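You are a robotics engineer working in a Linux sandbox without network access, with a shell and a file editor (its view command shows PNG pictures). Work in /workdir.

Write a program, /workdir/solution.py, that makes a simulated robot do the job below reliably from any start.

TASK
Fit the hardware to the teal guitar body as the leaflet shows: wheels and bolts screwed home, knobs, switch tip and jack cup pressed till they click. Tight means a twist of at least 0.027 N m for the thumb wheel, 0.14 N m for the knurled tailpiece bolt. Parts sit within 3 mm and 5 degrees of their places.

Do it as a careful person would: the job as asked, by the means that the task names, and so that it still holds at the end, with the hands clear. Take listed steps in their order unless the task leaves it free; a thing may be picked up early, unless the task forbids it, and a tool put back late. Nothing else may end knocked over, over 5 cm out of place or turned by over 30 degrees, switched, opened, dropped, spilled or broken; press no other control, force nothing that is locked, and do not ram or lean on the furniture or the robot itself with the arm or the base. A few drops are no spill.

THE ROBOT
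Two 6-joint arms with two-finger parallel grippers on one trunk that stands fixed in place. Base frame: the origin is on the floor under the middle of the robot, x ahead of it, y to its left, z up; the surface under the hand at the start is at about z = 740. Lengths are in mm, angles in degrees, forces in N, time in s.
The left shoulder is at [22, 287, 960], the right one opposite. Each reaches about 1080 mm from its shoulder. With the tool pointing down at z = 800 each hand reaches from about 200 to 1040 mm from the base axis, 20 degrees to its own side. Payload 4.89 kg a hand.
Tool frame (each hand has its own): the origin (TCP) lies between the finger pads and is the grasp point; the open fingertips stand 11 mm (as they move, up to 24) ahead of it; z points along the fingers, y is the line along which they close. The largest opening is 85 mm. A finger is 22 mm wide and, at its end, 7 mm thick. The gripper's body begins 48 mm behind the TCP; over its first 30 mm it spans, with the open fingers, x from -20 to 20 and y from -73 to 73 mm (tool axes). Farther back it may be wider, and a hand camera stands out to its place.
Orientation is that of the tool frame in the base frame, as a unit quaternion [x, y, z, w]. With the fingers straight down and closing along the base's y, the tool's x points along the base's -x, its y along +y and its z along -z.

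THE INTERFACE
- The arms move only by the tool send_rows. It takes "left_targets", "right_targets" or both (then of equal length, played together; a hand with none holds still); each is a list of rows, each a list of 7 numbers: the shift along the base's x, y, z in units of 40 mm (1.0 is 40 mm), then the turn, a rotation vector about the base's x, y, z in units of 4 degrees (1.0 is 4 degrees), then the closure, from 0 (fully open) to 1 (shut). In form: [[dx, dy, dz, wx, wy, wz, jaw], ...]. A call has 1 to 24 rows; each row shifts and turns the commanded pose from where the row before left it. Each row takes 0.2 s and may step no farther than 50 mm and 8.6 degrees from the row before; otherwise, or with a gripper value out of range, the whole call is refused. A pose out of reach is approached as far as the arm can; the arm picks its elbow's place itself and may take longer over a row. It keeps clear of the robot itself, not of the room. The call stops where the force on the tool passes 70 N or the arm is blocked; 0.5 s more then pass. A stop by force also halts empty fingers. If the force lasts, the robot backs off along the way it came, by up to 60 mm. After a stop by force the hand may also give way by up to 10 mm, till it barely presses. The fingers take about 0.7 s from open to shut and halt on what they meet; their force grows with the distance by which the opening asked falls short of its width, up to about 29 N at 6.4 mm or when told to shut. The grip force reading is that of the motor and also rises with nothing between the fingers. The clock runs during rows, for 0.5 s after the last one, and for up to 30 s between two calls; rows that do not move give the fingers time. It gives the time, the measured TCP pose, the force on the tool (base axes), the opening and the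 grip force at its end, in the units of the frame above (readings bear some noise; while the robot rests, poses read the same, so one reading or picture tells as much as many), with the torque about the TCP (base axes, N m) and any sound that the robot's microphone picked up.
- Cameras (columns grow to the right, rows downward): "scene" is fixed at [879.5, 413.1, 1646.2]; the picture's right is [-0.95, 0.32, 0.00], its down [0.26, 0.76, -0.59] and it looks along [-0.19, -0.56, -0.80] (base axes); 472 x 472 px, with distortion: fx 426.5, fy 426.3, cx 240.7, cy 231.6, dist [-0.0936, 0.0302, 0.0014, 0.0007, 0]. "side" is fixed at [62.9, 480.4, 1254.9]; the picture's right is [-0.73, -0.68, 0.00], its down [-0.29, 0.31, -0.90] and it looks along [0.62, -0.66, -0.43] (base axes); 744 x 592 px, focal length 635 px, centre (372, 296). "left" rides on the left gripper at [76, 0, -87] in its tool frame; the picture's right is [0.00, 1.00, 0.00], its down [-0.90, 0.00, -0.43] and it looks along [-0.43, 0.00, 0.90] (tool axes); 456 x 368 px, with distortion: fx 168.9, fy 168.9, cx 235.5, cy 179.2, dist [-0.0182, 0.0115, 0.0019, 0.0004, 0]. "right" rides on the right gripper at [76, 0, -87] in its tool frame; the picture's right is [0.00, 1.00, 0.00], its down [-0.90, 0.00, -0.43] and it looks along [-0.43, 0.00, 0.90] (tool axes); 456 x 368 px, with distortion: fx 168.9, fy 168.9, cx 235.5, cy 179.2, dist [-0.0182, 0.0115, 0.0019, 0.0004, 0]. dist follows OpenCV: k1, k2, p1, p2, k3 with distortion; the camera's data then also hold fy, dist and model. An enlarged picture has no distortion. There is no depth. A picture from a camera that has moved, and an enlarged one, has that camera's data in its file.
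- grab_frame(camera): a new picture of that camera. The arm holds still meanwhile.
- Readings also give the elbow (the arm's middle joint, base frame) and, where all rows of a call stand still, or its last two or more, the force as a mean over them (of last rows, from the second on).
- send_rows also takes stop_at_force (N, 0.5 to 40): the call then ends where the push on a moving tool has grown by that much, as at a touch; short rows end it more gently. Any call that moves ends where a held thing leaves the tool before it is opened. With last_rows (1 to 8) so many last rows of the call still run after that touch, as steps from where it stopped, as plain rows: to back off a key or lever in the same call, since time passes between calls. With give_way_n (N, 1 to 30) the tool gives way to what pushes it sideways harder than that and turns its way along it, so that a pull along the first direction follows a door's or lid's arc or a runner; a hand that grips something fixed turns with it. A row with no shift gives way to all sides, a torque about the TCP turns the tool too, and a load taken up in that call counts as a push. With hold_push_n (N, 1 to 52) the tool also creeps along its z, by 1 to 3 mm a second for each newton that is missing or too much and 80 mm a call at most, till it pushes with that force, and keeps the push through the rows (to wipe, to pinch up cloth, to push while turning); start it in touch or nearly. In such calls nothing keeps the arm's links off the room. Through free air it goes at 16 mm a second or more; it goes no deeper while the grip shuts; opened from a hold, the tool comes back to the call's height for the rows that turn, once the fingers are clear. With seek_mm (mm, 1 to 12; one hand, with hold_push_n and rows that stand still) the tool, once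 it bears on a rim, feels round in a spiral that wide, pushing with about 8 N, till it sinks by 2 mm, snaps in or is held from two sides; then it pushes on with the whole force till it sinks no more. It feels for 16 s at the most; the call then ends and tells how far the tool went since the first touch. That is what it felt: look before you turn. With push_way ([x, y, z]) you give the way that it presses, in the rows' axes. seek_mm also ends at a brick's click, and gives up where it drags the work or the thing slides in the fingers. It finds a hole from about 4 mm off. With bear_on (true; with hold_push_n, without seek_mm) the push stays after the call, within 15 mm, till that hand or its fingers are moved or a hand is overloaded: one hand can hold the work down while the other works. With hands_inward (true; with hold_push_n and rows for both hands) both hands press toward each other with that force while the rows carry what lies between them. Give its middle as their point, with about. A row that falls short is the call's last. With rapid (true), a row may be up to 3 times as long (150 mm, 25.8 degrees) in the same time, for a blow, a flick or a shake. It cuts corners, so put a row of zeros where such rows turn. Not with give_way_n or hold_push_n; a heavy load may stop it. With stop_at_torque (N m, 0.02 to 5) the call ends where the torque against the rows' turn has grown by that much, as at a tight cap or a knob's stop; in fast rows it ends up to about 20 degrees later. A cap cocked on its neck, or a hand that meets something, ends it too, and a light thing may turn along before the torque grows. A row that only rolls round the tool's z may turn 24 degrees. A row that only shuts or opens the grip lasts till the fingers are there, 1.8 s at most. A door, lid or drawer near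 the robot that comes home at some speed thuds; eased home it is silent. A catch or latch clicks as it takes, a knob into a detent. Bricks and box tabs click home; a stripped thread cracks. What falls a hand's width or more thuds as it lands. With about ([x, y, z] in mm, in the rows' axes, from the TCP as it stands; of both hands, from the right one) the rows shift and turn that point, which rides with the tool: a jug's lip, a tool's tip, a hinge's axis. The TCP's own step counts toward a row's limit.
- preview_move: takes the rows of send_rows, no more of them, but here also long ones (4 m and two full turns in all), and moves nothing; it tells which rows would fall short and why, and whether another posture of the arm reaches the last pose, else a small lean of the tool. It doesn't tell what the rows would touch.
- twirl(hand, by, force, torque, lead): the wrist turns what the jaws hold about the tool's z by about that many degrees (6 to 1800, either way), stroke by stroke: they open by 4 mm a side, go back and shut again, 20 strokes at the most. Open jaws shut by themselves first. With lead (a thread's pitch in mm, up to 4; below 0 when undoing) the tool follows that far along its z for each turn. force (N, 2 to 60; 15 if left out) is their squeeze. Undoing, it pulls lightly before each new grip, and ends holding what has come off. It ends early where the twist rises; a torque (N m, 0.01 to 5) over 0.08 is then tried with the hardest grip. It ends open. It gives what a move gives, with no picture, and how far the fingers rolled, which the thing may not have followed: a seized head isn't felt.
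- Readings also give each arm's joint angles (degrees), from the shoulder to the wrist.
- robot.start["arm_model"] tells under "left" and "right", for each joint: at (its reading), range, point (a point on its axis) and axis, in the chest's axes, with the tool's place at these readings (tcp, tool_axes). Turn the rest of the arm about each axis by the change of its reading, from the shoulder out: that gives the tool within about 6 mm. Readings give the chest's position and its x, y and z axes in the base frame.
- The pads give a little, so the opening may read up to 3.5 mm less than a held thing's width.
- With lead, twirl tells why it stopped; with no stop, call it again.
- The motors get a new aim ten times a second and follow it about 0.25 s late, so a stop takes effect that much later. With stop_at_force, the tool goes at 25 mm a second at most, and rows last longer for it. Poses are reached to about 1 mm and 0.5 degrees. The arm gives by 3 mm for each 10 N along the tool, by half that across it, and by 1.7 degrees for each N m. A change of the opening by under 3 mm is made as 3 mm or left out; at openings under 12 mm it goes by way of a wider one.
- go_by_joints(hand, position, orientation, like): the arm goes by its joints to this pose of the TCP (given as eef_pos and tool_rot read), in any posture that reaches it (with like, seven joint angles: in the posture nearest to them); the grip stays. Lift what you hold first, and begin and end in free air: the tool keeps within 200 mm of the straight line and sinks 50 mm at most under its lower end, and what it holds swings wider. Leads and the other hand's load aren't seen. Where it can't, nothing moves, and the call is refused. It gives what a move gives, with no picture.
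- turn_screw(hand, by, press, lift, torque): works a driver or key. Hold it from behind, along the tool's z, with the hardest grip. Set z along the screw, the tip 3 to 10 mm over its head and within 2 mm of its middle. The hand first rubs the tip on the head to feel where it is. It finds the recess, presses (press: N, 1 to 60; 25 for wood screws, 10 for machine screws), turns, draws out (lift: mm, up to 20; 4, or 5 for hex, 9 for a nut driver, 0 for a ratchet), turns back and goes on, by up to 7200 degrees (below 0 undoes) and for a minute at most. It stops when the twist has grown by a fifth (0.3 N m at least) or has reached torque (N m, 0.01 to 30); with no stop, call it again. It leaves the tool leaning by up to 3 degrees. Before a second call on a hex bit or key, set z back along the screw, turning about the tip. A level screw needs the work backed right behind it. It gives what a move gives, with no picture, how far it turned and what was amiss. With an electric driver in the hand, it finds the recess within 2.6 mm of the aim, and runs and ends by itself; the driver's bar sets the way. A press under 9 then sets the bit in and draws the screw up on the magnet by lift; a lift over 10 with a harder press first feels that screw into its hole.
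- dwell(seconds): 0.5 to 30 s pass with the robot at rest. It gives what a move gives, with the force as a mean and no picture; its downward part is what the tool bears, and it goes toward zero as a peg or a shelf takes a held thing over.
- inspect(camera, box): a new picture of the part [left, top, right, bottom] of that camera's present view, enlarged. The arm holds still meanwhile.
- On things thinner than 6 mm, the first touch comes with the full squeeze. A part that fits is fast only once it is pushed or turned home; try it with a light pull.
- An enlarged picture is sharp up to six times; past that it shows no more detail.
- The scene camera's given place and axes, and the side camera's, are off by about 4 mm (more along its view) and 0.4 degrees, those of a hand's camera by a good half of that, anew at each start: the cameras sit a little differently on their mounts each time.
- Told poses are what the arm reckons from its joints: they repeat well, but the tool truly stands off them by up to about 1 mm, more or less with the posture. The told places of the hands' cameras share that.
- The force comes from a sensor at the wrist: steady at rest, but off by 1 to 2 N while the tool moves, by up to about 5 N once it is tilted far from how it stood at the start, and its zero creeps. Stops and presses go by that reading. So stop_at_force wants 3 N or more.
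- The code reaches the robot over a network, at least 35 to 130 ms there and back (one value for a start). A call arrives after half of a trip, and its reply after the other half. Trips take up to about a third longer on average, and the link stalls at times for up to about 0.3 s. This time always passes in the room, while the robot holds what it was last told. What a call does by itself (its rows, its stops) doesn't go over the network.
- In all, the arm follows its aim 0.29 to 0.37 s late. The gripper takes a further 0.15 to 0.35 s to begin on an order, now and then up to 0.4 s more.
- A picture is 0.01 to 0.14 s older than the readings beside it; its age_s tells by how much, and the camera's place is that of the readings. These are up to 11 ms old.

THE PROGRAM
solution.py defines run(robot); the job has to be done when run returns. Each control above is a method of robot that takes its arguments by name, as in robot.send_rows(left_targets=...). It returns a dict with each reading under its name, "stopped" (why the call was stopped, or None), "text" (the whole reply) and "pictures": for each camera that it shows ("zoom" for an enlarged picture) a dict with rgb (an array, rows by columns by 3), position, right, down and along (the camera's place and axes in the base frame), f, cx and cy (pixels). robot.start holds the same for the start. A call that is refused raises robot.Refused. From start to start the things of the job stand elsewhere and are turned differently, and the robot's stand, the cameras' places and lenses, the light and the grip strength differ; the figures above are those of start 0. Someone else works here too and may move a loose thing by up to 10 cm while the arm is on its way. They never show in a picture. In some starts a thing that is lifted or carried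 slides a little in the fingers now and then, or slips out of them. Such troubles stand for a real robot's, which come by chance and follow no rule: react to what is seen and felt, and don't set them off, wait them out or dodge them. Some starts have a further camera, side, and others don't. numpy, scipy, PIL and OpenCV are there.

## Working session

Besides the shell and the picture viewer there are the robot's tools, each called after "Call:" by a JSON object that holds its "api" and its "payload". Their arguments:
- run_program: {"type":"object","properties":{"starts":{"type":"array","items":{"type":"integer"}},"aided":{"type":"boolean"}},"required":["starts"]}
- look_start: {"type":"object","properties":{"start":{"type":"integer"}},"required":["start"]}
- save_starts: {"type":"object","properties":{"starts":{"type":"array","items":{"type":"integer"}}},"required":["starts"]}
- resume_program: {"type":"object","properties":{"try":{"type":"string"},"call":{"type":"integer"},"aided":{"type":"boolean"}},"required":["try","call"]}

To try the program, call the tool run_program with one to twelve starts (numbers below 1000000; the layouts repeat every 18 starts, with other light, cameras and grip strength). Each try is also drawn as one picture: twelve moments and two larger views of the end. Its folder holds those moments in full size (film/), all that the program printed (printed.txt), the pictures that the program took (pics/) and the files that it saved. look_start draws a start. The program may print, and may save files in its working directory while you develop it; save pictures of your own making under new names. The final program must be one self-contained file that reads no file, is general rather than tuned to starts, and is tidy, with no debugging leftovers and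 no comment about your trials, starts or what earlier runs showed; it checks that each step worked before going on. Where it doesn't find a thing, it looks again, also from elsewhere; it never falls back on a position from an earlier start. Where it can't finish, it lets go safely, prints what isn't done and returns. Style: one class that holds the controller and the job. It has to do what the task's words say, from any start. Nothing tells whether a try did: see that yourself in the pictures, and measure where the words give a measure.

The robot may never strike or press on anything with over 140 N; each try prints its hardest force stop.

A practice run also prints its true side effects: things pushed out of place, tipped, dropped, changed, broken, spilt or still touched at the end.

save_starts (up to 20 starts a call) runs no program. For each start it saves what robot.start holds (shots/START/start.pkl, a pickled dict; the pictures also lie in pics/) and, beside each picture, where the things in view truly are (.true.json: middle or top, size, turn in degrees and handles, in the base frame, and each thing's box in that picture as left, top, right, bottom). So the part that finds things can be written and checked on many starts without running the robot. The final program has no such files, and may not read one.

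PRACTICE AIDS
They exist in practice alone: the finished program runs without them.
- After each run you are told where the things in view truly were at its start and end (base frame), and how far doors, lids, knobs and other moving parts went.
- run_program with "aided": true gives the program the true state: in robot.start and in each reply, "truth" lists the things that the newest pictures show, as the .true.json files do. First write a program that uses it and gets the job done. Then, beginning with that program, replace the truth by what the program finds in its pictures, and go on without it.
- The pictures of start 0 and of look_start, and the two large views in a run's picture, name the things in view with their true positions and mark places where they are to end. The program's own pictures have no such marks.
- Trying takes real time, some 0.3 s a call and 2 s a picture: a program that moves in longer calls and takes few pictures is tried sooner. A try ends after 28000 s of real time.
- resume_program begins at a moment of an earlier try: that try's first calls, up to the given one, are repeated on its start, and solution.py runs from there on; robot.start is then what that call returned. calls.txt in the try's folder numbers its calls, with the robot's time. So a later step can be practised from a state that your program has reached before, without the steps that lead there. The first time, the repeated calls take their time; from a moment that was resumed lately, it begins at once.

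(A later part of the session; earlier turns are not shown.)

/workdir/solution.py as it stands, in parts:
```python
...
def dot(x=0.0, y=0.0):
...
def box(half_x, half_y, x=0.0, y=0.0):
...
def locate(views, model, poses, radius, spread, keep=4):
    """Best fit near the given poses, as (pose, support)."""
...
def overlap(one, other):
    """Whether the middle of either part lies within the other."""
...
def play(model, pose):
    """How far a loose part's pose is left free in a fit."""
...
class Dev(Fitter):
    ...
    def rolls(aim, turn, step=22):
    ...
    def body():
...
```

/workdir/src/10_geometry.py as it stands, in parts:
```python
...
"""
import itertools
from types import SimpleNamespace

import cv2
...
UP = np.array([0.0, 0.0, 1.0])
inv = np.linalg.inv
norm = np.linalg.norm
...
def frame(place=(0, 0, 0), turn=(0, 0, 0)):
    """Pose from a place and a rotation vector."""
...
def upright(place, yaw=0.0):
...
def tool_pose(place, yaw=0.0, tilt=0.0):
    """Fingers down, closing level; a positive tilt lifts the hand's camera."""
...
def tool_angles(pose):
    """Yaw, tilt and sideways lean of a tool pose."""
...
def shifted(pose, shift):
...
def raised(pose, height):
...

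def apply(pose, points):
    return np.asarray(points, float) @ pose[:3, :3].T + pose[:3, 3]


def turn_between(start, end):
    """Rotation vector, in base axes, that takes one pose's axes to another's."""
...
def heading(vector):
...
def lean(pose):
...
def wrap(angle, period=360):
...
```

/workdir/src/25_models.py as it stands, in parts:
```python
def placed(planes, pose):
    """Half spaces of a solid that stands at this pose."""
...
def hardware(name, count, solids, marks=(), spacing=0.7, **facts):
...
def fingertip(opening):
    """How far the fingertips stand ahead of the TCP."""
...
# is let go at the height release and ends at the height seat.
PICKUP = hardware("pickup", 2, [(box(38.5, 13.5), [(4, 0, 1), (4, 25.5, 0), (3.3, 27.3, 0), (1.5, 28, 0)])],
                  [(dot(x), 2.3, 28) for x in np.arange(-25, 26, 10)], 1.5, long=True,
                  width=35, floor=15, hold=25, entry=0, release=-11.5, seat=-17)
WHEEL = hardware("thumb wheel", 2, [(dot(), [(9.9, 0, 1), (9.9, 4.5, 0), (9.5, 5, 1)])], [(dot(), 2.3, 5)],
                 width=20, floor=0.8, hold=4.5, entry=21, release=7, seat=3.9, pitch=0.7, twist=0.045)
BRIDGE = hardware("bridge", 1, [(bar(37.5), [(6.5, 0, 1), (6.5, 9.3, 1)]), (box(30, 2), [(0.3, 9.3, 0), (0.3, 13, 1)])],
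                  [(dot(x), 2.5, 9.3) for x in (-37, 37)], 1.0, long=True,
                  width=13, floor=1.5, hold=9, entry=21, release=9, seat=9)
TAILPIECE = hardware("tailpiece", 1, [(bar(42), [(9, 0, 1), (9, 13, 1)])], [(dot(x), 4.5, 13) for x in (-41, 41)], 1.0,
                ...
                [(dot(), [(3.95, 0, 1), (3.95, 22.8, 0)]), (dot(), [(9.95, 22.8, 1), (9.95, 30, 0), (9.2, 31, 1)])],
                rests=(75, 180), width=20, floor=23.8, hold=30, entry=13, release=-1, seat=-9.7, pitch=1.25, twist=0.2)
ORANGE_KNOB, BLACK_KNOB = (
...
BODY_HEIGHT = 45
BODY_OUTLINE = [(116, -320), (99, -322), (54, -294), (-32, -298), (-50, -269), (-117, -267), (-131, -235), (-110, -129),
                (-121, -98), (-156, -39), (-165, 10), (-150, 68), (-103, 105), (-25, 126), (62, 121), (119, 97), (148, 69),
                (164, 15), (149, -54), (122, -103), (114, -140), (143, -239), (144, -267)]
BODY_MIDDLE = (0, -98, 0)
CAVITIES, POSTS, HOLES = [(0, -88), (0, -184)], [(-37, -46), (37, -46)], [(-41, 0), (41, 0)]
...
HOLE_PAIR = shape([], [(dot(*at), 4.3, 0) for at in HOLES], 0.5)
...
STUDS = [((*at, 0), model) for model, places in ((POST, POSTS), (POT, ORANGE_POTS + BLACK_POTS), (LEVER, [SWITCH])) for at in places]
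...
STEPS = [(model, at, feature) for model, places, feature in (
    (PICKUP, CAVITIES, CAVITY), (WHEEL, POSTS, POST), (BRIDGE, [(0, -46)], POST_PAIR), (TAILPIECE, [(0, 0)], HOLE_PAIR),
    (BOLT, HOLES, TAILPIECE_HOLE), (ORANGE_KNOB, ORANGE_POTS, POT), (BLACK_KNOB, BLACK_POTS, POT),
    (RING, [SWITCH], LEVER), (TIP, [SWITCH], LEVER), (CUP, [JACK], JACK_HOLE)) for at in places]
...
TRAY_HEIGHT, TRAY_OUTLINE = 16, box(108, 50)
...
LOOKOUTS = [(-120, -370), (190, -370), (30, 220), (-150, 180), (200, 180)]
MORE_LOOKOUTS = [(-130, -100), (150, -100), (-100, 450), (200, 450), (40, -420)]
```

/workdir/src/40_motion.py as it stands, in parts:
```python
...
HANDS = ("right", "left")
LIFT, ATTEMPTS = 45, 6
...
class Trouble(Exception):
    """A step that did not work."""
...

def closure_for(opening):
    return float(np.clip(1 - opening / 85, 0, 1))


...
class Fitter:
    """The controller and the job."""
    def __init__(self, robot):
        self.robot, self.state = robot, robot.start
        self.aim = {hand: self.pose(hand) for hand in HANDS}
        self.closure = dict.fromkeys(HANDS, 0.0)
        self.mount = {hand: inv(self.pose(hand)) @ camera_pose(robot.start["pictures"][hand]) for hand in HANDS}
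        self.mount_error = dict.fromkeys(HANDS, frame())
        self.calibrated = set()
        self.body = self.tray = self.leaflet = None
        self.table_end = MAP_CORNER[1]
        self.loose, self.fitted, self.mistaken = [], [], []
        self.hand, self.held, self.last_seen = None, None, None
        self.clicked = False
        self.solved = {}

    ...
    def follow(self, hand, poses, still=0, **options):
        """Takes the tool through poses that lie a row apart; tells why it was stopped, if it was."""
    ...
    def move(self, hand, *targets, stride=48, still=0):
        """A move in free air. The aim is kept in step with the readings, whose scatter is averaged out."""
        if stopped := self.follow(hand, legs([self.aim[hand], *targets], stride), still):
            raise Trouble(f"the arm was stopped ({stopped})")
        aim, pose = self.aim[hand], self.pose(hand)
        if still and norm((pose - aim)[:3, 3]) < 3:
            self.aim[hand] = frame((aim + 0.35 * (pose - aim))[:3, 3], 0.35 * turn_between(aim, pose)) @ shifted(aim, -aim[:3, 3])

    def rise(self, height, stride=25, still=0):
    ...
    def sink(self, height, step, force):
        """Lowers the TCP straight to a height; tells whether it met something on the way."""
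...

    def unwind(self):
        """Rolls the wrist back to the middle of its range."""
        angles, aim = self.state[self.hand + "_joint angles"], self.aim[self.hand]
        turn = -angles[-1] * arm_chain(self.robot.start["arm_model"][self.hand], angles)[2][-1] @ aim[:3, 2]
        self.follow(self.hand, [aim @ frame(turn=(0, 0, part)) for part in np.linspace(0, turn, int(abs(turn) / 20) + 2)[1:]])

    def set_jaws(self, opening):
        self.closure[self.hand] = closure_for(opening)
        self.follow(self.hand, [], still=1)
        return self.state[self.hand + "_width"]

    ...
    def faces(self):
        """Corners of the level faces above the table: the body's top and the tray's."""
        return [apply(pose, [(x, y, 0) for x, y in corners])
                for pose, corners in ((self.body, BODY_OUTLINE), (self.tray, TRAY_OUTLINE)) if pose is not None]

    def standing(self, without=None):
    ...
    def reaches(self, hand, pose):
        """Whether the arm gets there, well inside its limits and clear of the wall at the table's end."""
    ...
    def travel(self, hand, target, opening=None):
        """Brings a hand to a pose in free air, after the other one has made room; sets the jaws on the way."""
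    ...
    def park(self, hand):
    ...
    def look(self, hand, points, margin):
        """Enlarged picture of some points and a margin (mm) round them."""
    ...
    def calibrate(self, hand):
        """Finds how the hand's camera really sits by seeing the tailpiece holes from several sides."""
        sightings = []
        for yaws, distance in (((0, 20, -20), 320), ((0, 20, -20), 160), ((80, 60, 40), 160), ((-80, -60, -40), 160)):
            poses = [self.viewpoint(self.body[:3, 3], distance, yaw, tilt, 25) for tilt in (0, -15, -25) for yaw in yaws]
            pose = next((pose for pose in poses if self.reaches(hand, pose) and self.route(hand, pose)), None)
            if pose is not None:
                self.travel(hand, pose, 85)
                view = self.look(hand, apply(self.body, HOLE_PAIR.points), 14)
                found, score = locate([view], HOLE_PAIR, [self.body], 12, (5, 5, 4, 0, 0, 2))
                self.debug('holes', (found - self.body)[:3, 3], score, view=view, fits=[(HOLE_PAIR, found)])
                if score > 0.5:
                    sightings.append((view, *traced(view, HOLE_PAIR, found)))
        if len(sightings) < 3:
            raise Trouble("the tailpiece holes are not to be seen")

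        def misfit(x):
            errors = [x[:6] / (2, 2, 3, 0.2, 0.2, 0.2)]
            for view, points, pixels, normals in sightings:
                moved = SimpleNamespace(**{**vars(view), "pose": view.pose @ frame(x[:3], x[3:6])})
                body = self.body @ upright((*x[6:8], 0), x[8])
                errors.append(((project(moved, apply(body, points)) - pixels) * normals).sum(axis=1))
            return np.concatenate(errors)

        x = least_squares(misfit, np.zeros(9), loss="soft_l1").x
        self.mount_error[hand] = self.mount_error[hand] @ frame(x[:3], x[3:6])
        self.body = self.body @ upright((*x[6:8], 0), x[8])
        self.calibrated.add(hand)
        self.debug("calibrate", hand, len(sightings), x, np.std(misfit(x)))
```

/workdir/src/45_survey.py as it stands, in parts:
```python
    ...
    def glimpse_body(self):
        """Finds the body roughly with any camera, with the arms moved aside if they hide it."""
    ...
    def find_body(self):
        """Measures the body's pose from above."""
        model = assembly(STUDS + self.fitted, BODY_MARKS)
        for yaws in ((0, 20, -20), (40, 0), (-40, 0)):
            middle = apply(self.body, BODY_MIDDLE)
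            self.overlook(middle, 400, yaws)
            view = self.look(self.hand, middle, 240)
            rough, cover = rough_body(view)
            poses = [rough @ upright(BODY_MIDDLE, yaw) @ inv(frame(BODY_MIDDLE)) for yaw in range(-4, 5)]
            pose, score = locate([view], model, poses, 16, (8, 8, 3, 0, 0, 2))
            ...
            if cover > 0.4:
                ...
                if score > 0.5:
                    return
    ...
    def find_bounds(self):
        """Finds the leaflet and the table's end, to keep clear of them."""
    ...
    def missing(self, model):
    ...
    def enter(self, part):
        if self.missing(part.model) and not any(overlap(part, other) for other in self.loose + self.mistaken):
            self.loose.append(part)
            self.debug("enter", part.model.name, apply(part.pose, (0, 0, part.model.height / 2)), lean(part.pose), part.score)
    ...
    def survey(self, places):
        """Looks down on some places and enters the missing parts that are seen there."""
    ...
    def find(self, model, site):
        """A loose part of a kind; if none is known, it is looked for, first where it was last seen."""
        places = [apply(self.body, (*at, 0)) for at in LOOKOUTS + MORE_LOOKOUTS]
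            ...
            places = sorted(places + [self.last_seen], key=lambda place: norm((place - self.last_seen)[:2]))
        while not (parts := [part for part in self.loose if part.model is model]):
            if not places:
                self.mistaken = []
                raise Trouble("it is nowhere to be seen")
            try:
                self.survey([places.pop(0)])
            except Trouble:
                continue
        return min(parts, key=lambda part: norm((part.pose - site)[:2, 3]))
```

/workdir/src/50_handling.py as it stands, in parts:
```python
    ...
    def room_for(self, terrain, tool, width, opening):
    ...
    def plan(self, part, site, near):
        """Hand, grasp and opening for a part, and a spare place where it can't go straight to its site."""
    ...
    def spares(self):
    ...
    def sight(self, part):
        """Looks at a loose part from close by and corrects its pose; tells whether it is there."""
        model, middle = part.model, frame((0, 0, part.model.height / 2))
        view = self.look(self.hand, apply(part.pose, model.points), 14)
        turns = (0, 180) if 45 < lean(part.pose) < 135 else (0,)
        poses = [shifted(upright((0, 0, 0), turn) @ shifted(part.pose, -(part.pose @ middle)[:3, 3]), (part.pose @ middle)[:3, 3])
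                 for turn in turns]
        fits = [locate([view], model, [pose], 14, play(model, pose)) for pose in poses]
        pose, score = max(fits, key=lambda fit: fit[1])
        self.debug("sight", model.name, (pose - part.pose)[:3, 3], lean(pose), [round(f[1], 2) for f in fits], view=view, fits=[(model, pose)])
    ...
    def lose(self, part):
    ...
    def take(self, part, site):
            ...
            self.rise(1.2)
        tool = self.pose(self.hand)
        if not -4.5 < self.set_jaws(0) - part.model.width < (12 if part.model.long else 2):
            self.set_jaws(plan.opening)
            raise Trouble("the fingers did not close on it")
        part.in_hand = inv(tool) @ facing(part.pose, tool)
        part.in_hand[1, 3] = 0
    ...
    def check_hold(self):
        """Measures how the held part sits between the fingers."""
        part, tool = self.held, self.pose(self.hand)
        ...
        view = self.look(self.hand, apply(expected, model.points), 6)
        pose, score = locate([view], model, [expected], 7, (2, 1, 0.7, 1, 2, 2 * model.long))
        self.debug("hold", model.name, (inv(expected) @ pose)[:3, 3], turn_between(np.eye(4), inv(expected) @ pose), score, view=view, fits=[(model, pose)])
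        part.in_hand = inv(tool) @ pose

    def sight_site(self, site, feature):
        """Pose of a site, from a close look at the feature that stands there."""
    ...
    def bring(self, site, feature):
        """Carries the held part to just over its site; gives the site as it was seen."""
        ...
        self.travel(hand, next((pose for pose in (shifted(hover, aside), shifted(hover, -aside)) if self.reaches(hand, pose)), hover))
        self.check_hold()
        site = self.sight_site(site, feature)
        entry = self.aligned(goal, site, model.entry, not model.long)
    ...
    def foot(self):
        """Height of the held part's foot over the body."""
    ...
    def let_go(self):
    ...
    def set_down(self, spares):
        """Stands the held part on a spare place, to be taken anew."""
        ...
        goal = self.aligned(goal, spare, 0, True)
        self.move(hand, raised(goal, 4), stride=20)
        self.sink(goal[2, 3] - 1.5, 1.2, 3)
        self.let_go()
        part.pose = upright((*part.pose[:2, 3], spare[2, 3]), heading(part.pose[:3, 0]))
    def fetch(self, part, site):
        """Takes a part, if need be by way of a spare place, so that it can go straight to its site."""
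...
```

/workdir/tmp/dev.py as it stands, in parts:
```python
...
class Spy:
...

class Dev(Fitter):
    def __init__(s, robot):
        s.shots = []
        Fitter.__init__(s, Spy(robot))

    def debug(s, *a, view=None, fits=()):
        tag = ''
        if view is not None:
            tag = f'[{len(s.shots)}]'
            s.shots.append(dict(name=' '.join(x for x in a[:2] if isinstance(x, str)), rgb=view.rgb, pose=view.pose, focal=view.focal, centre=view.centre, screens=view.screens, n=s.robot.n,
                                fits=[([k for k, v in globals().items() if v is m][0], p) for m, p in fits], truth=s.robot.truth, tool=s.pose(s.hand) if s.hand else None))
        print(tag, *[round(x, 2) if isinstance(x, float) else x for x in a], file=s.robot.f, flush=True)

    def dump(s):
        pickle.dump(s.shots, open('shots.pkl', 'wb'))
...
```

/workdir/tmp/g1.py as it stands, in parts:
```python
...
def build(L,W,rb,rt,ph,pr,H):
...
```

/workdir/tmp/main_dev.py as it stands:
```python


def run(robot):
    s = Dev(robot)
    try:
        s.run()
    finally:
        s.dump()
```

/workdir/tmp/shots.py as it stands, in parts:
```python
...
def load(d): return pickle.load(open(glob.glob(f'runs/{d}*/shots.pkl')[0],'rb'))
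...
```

View /workdir/tmp/a.png

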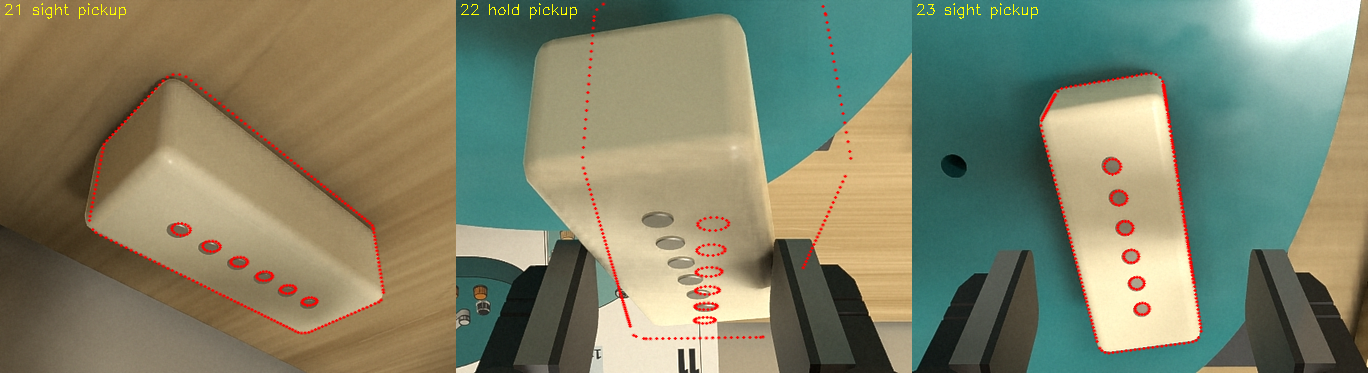

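```bash
cd /workdir && python - <<'E'
import re
def sub(f, a, b):
    s = open('src/' + f).read(); assert s.count(a) == 1, (f, a, s.count(a)); open('src/' + f, 'w').write(s.replace(a, b))
sub('25_models.py', '''PICKUP = hardware("pickup", 2, [(box(38.5, 13.5), [(4, 0, 1), (4, 25.5, 0), (3.3, 27.3, 0), (1.5, 28, 0)])],
                  [(dot(x), 2.3, 28) for x in np.arange(-25, 26, 10)], 1.5, long=True,
''', '''PICKUP = hardware("pickup", 2, [(box(38.5, 13.5), [(0.5, 0, 0), (3, 1, 0), (4, 3.5, 0), (4, 24.5, 0), (3, 27, 0), (0.5, 28, 0)])],
                  [(dot(x), 2.6, 28.2) for x in np.arange(-25, 26, 10)], 1.5, long=True,
''')
sub('25_models.py', 'release=7, seat=3.9, pitch=0.7, twist=0.045)', 'release=7, seat=3.4, pitch=0.7, twist=0.027)')
sub('25_models.py', 'release=9, seat=9)', 'release=8.5, seat=8.4)')
sub('25_models.py', 'pitch=1.25, twist=0.2)', 'pitch=1.25, twist=0.14)')
sub('25_models.py', '''BODY_OUTLINE = [(116, -320), (99, -322), (54, -294), (-32, -298), (-50, -269), (-117, -267), (-131, -235), (-110, -129),
                (-121, -98), (-156, -39), (-165, 10), (-150, 68), (-103, 105), (-25, 126), (62, 121), (119, 97), (148, 69),
                (164, 15), (149, -54), (122, -103), (114, -140), (143, -239), (144, -267)]
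''', '''BODY_OUTLINE = [(116, -320), (99, -322), (54, -294), (29, -297), (29, -218), (-29, -218), (-29, -297), (-36, -297), (-50, -269),
                (-117, -267), (-131, -235), (-110, -129), (-121, -98), (-156, -39), (-165, 10), (-150, 68), (-103, 105), (-25, 126),
                (62, 121), (119, 97), (148, 69), (164, 15), (149, -54), (122, -103), (114, -140), (143, -239), (144, -267)]
NECK_POCKET, POCKET_DEPTH = box(29, 39.5, 0, -257.5), 16
MAT_OUTLINE, MAT_HEIGHT = box(170, 230, 0, -100), 3
''')
sub('40_motion.py', 'self.body = self.tray = self.leaflet = None', 'self.body = self.mat = self.tray = self.leaflet = None')
sub('40_motion.py', '''        if still and norm((pose - aim)[:3, 3]) < 3:
            self.aim[hand] = frame((aim + 0.35 * (pose - aim))[:3, 3], 0.35 * turn_between(aim, pose)) @ shifted(aim, -aim[:3, 3])
''', '''        if still:
            shift, turn = (error * (1 if norm(error) > scatter else 0.35)
                           for error, scatter in (((pose - aim)[:3, 3], 1.4), (turn_between(aim, pose), 0.8)))
            self.debug("   off", (pose - aim)[:3, 3], turn_between(aim, pose))
            self.aim[hand] = frame(aim[:3, 3] + shift, turn) @ shifted(aim, -aim[:3, 3])
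''')
s = open('src/40_motion.py').read()
a = s.index('    def unwind(self):'); b = s.index('    def set_jaws')
s = s[:a] + s[b:]
open('src/40_motion.py', 'w').write(s)
sub('40_motion.py', '''def closure_for(opening):''', '''def rolls(start, turn):
    """Poses, a row apart, of a roll about the tool's z."""
    return [start @ frame(turn=(0, 0, part)) for part in np.linspace(0, turn, int(abs(turn) / 22) + 2)[1:]]


def closure_for(opening):''')
sub('40_motion.py', '''        """Corners of the level faces above the table: the body's top and the tray's."""
        return [apply(pose, [(x, y, 0) for x, y in corners])
                for pose, corners in ((self.body, BODY_OUTLINE), (self.tray, TRAY_OUTLINE)) if pose is not None]
''', '''        """Corners of the level faces above the table, from the highest down."""
        faces = ((self.body, BODY_OUTLINE, 0), (self.body, NECK_POCKET, -POCKET_DEPTH),
                 (self.tray, TRAY_OUTLINE, 0), (self.mat, MAT_OUTLINE, 0))
        return [apply(pose, [(x, y, z) for x, y in corners]) for pose, corners, z in faces if pose is not None]
''')
sub('40_motion.py', '''locate([view], HOLE_PAIR, [self.body], 12, (5, 5, 4, 0, 0, 2))''',
    '''locate([view], HOLE_PAIR, [raised(self.body, z) for z in range(-9, 10, 2)], 14, (5, 5, 6, 0, 0, 2))''')
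sub('40_motion.py', 'x[:6] / (2, 2, 3, 0.2, 0.2, 0.2)', 'x[:6] / (2, 2, 4, 0.2, 0.2, 0.2)')
sub('40_motion.py', '''        self.debug("calibrate", hand, len(sightings), x, np.std(misfit(x)))
''', '')
sub('40_motion.py', '''        self.mount_error[hand] = self.mount_error[hand] @''', '''        self.debug("calibrate", hand, len(sightings), x, np.std(misfit(x)))
        self.mount_error[hand] = self.mount_error[hand] @''')
sub('45_survey.py', '''        if self.missing(part.model) and not any(overlap(part, other) for other in self.loose + self.mistaken):
''', '''        doubts = sum(other.model is part.model and overlap(part, other) for other in self.mistaken)
        if self.missing(part.model) and doubts < 2 and not any(overlap(part, other) for other in self.loose):
''')
sub('45_survey.py', '''        """A loose part of a kind; if none is known, it is looked for, first where it was last seen."""''',
    '''        """A loose part of a kind; those that are missing are looked for, first where one was last seen."""''')
sub('45_survey.py', '''        while not (parts := [part for part in self.loose if part.model is model]):
            if not places:
                self.mistaken = []
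                raise Trouble("it is nowhere to be seen")
            try:
                self.survey([places.pop(0)])
            except Trouble:
                continue
        return''', '''        while places and self.missing(model):
            with suppress(Trouble):
                self.survey([places.pop(0)])
        parts = [part for part in self.loose if part.model is model]
        if not parts:
            self.mistaken = []
            raise Trouble("it is nowhere to be seen")
        return''')
sub('10_geometry.py', 'import itertools\n', 'import itertools\nfrom contextlib import suppress\n')
sub('10_geometry.py', '''def apply(pose, points):''', '''def swivelled(pose, point, yaw):
    """The pose turned about the upright through one of its points."""
    pivot = apply(pose, point)
    return upright(pivot, yaw) @ shifted(pose, -pivot)


def apply(pose, points):''')
sub('45_survey.py', 'poses = [rough @ upright(BODY_MIDDLE, yaw) @ inv(frame(BODY_MIDDLE)) for yaw in range(-4, 5)]', 'poses = [swivelled(rough, BODY_MIDDLE, yaw) for yaw in range(-4, 5)]')
sub('50_handling.py', '''        model, middle = part.model, frame((0, 0, part.model.height / 2))
        view = self.look(self.hand, apply(part.pose, model.points), 14)
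        turns = (0, 180) if 45 < lean(part.pose) < 135 else (0,)
        poses = [shifted(upright((0, 0, 0), turn) @ shifted(part.pose, -(part.pose @ middle)[:3, 3]), (part.pose @ middle)[:3, 3])
                 for turn in turns]
        fits = [locate([view], model, [pose], 14, play(model, pose)) for pose in poses]
''', '''        model, lying = part.model, 45 < lean(part.pose) < 135
        view = self.look(self.hand, apply(part.pose, model.points), 14)
        yaws = range(-12, 13, 3) if model.long else range(-20, 21, 10) if lying else [0]
        fits = [locate([view], model, [swivelled(part.pose, (0, 0, model.height / 2), end + yaw) for yaw in yaws],
                       14, play(model, part.pose)) for end in ((0, 180) if lying else (0,))]
''')
sub('50_handling.py', '''        tool = self.pose(self.hand)
        if not -4.5 < self.set_jaws(0) - part.model.width < (12 if part.model.long else 2):
            self.set_jaws(plan.opening)
            raise Trouble("the fingers did not close on it")
        part.in_hand''', '''        width = self.set_jaws(0)
        for _ in range(3):
            if width > part.model.width + 1.2 or self.pose(self.hand)[2, 3] > self.aim[self.hand][2, 3] + 2:
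                self.set_jaws(width + 7)
                width = self.set_jaws(0)
        if not -4.5 < width - part.model.width < 3:
            self.set_jaws(plan.opening)
            raise Trouble("the fingers did not close on it")
        tool = self.pose(self.hand)
        part.in_hand''')
sub('50_handling.py', '''        """Measures how the held part sits between the fingers."""''', '''        """Measures how the held part sits between the fingers; tells whether it could be made out."""''')
sub('50_handling.py', '''        pose, score = locate([view], model, [expected], 7, (2, 1, 0.7, 1, 2, 2 * model.long))
''', '''        spread = (2, 1, 0.7, 1, 2, 2 * model.long)
        pose, score = locate([view], model, [expected], 7, spread)
        slid = [raised(expected, -drop) @ frame(turn=(0, tilt, 0)) for drop in (-2, 0, 2, 4, 6, 8) for tilt in range(-12, 13, 4)]
        other, other_score = locate([view], model, slid, 7, spread, 6)
        self.debug("   slid", (inv(expected) @ other)[:3, 3], turn_between(np.eye(4), inv(expected) @ other), other_score, score)
        if other_score > score + 0.08:
            pose, score = other, other_score
''')
sub('50_handling.py', '''        part.in_hand = inv(tool) @ pose

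''', '''        if score > 0.35:
            part.in_hand = inv(tool) @ pose
        return score > 0.35

''')
sub('50_handling.py', '''        self.check_hold()
        site = self.sight_site''', '''        if not self.check_hold():
            self.set_down(self.spares())
            raise Trouble("it sits badly in the fingers")
        site = self.sight_site''')
sub('50_handling.py', '''        self.move(hand, raised(goal, 4), stride=20)
        self.sink(goal[2, 3] - 1.5, 1.2, 3)
''', '''        self.move(hand, raised(goal, 10), stride=20)
        self.sink(goal[2, 3] - 3, 1.5, 3)
''')
E
cat > src/60_job.py <<'E'

    # ---- the steps

    def lower(self, model, feel):
        """Lowers the held part onto its site; where it stops on the rim, feel has it feel for its way."""
        hand = self.hand
        depth = self.pose(hand)[2, 3] - self.foot() + model.release - 1.5
        self.sink(depth, 1.5, 4)
        self.debug("foot", model.name, self.foot())
        if model.release + 2.5 < self.foot() < model.entry - 1.5:
            self.sink(depth, 1.5, 8)
            self.debug("foot again", model.name, self.foot())
        elif feel and model.release + 2.5 < self.foot() < model.entry + 2.5:
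            self.follow(hand, [], still=3, hold_push_n=6, seek_mm=3, push_way=[0, 0, -1])
            self.aim[hand] = self.pose(hand)
            self.debug("felt", model.name, self.foot())
        if self.state[hand + "_width"] < model.width - 5:
            raise Trouble("it slipped out of the fingers")
        return self.foot() < model.release + 2.5

    def put_on(self, model, at, feature):
        """Brings a part to its site and lets it go there."""
        if not self.held:
            site = self.body @ frame((*at, 0))
            self.fetch(self.find(model, site), site)
        self.clicked = False
        for feel in (False, True, True):
            self.bring(self.body @ frame((*at, 0)), feature)
            if self.lower(model, feel):
                part = self.held
                self.let_go()
                self.lose(part)
                return
        self.set_down(self.spares())
        raise Trouble("it does not go onto its site")

    def upright_over(self, point, width, opening, yaws=range(-150, 151, 15)):
        """A hand and its upright pose with the fingertips at a point."""
        terrain = self.terrain()
        yaws = sorted(yaws, key=lambda yaw: abs(yaw - tool_angles(self.aim[self.hand])[0]))
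        for hand, yaw in itertools.product(sorted(HANDS, key=lambda hand: hand != self.hand), yaws):
            tool = tool_pose(point + UP * fingertip(width), yaw)
            if self.room_for(terrain, tool, width, opening) and self.reaches(hand, tool) and self.reaches(hand, raised(tool, LIFT)):
                return hand, tool
        raise Trouble("its site is out of reach")

    def on_site(self, model, at):
        """Looks at a site from above; gives the pose of the part that is on it, or None."""
        site, opening = self.body @ frame((*at, 0)), model.width + 6
        hand, tool = self.upright_over(apply(site, UP * (model.release + model.height + 22)), opening, opening)
        self.travel(hand, tool, opening)
        view = self.look(hand, apply(raised(site, model.seat), model.points), 10)
        view.screens += [np.array([[0, 0, 1, 1 - site[2, 3]]])]
        view.screens += [placed(planes, self.body @ frame(place)) for place, other in STUDS + self.fitted for planes in other.hulls]
        top = model.release if model.pitch or model.clicks else model.seat
        poses = [raised(site, height) for height in np.arange(model.seat, top + 5, 2.0)]
        pose, score = locate([view], model, poses, 5, (1, 1, 3, 0, 0, 1 * model.long))
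        offset = (inv(site) @ pose)[:3, 3]
        self.debug("on site", model.name, offset, turn_between(site, pose)[2], score, view=view, fits=[(model, pose)])
        there = score > 0.45 and norm(offset[:2]) < 4 and model.seat - 3 < offset[2] < top + 3
        return pose if there else None

    def tighten(self, model, idle):
        """Rolls the gripping fingers on in small steps; tells whether the part then bore its twist."""
        most = 0
        for _ in range(10):
            self.follow(self.hand, rolls(self.aim[self.hand], 3), still=2)
            most = max(most, self.state[self.hand + "_torque"][2] - idle)
            if most > model.twist + 0.07:
                break
        self.debug("tighten", most)
        return most > model.twist + 0.025

    def screw(self, model, pose):
        """Screws a part home in half turns. The open fingers go back above it, clear of its neighbours."""
        point, across = np.array([*pose[:2, 3], self.body[2, 3] + model.seat + model.hold - 5.2]), heading(self.body[:3, 0]) % 180
        hand, tool = self.upright_over(point, model.width, model.width + 5, [wrap(across - 90, 180) + 180 * (across < 45 or across > 135) * 0 + 180])
        self.travel(hand, raised(tool, 20), model.width + 5)
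        for _ in range(int(2 * (model.release - model.seat) / model.pitch) + 6):
            if self.sink(tool[2, 3], 5, 4) and self.pose(hand)[2, 3] > tool[2, 3] + 2.5:
                raise Trouble("the fingers met something")
            if abs(self.set_jaws(0) - model.width) > 3:
                raise Trouble("the fingers did not close on it")
            idle = self.state[hand + "_torque"][2]
            tight = self.follow(hand, rolls(self.aim[hand], 180), stop_at_torque=0.09) and self.tighten(model, idle)
            self.set_jaws(model.width + 5)
            above = raised(self.aim[hand], 13)
            if tight:
                return self.move(hand, above)
            self.follow(hand, [above, above] + rolls(above, tool_angles(above)[0] - tool_angles(tool)[0]))
            self.move(hand, raised(tool, 13), still=1)
        raise Trouble("it does not get tight")

    def press(self, model, pose):
        """Presses a part with the shut fingers, ever harder, till it clicks."""
        hand, tool = self.upright_over(apply(pose, UP * (model.height + 8)), 0, 0)
        self.set_jaws(0)
        self.travel(hand, tool, 0)
        home = self.body[2, 3] + model.seat + model.height + fingertip(0)
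        for force in (18, 28, 38):
            self.sink(home - 0.3 * force - 3, 1.5, force)
            self.debug("press", force, self.pose(hand)[2, 3] - home, self.clicked)
            if self.clicked:
                return
        if self.pose(hand)[2, 3] > home + 1:
            raise Trouble("it does not click home")

    def fit(self, model, at, feature, again):
        """One step of the leaflet. When it is tried again, the part may be on its site already."""
        pose = self.on_site(model, at) if again and not self.held else None
        if pose is None:
            self.put_on(model, at, feature)
            pose = self.on_site(model, at)
        if pose is None:
            raise Trouble("it is not on its site")
        if model.pitch:
            self.screw(model, pose)
        if model.clicks:
            self.press(model, pose)
        if model.pitch or model.clicks:
            pose = self.on_site(model, at)
            if pose is None or pose[2, 3] > self.body[2, 3] + model.seat + 2.5:
                raise Trouble("it is not home")
        self.fitted.append(((*at, model.seat), model))
        self.last_seen, self.mistaken = None, []

    def recover(self, attempt):
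        """Gets the hand clear after a step that failed, and finds the body anew."""
        width = self.state[self.hand + "_width"]
        if self.held and width < self.held.model.width - 5:
            self.held.pose = self.pose(self.hand)
            self.lose(self.held)
        if not self.held and self.closure[self.hand] == 1:
            self.set_jaws(width + 6)
        if self.pose(self.hand)[2, 3] < self.body[2, 3] + 120:
            self.rise(40)
        self.find_body()
        if self.held and attempt > 1:
            self.set_down(self.spares())

    # ---- the job

    def get_ready(self):
        if self.body is None:
            self.glimpse_body()
        self.find_body()
        self.mat = raised(self.body, MAT_HEIGHT - BODY_HEIGHT)
        self.find_bounds()
        for hand in HANDS[::-1]:
            if hand not in self.calibrated:
                self.calibrate(hand)
        self.survey([apply(self.body, (*at, 0)) for at in LOOKOUTS])
        if self.tray is None:
            self.loose = []
            self.survey([apply(self.body, (*at, 0)) for at in MORE_LOOKOUTS + LOOKOUTS])

    def work(self):
        self.get_ready()
        for step in STEPS[len(self.fitted):]:
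            for attempt in range(ATTEMPTS):
                try:
                    self.debug("=== step", step[0].name, attempt)
                    if attempt:
                        self.recover(attempt)
                    self.fit(*step, again=attempt > 0)
                    break
                except Trouble as trouble:
                    self.debug("TROUBLE", str(trouble))
                    if attempt == ATTEMPTS - 1:
                        raise

    def run(self):
        try:
            self.work()
        except Trouble as trouble:
            left = STEPS[len(self.fitted):]
            print(f"Stopped at the {left[0][0].name}: {trouble}. Not done: {', '.join(step[0].name for step in left)}.")
        for hand in sorted(HANDS, key=lambda hand: hand != self.hand):
            self.park(hand)
E
python - <<'E'
def sub(f, a, b):
    s = open(f).read(); assert s.count(a) == 1, (f, a, s.count(a)); open(f, 'w').write(s.replace(a, b))
sub('/workdir/src/60_job.py', '''        point, across = np.array([*pose[:2, 3], self.body[2, 3] + model.seat + model.hold - 5.2]), heading(self.body[:3, 0]) % 180
        hand, tool = self.upright_over(point, model.width, model.width + 5, [wrap(across - 90, 180) + 180 * (across < 45 or across > 135) * 0 + 180])
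''', '''        point = np.array([*pose[:2, 3], self.body[2, 3] + model.seat + model.hold - 5.2])
        hand, tool = self.upright_over(point, model.width, model.width + 5, [90 + wrap(heading(self.body[:3, 0]), 90)])
''')
sub('/workdir/tmp/dev.py', '''        tag = ''
''', '''        tag = ''
        if a[0] == '=== step':
            with open(f'snap_{s.robot.n + s.n0}.pkl', 'wb') as f:
                p = pickle.Pickler(f); p.persistent_id = lambda o: NAMES.get(id(o))
                p.dump(({k: v for k, v in vars(s).items() if k not in ('robot', 'state', 'shots', 'solved', 'n0')}, {k: s.robot.start[k] for k in ('pictures', 'arm_model')}))
            a += (f'call {s.robot.n + s.n0}',); s.dump()
''')
sub('/workdir/tmp/dev.py', '''class Dev(Fitter):
    def __init__(s, robot):
        s.shots = []
        Fitter.__init__(s, Spy(robot))
''', '''NAMES = {id(v): k for k, v in globals().items() if isinstance(v, SimpleNamespace)}


class Dev(Fitter):
    def __init__(s, robot, resume=None):
        s.shots = []; s.n0 = 0
        if not resume: return Fitter.__init__(s, Spy(robot))
        p = pickle.Unpickler(open(resume, 'rb')); p.persistent_load = lambda k: globals()[k]
        d, start = p.load(); s.robot = Spy(robot); s.robot.start = {**robot.start, **start}
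        Fitter.__init__(s, s.robot); vars(s).update(d); s.get_ready = lambda: None; s.n0 = int(resume.split('snap_')[1][:-4])
''')
open('/workdir/tmp/main_dev.py', 'w').write('''

def run(robot):
    s = Dev(robot, RESUME)
    try:
        s.run()
    finally:
        s.dump()
''')
E
cat > build.sh <<'E'
#!/bin/bash
# usage: build.sh [snapshot]
(cat src/*.py tmp/dev.py; if [ -n "$1" ]; then echo "RESUME = '$1'"; else echo "RESUME = None"; fi; cat tmp/main_dev.py) > solution.py && python -c "import solution"
E
./build.sh; grep -n "unwind\|regrip" src/*.py; cat > tmp/lg.sh <<'E'
#!/bin/bash
# lg.sh run [from-pattern] [to-pattern]
grep -v -e '^  #' -e '^    ' -e ' enter' -e '^ tray' -e 'holes' runs/$1*/log.txt | sed -n "/${2:-.}/,/${3:-XXXX}/p" | sed 's/np.float64//g; s/  */ /g' | cut -c1-${W:-150}
E
chmod +x tmp/lg.sh
```

```text
(no output)
```

```bash
cd /workdir && python - <<'E'
s=open('tmp/dev.py').read()
s=s.replace('''    def dump(s):''','''    def work(s):
        s.get_ready()
        for step in STEPS[len(s.fitted):]:
            for attempt in range(4):
                try:
                    s.debug("=== step", step[0].name, attempt)
                    if attempt: s.recover(attempt)
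                    s.fit(*step, again=attempt > 0)
                    break
                except Trouble as trouble:
                    s.debug("TROUBLE", str(trouble)); print('T', step[0].name, str(trouble)[:70])
            else:
                if s.held: raise Trouble('stuck')
                s.fitted.append(((*step[1], step[0].seat), step[0]))

    def dump(s):''')
open('tmp/dev.py','w').write(s)
E
./build.sh
```

```text
(no output)
```

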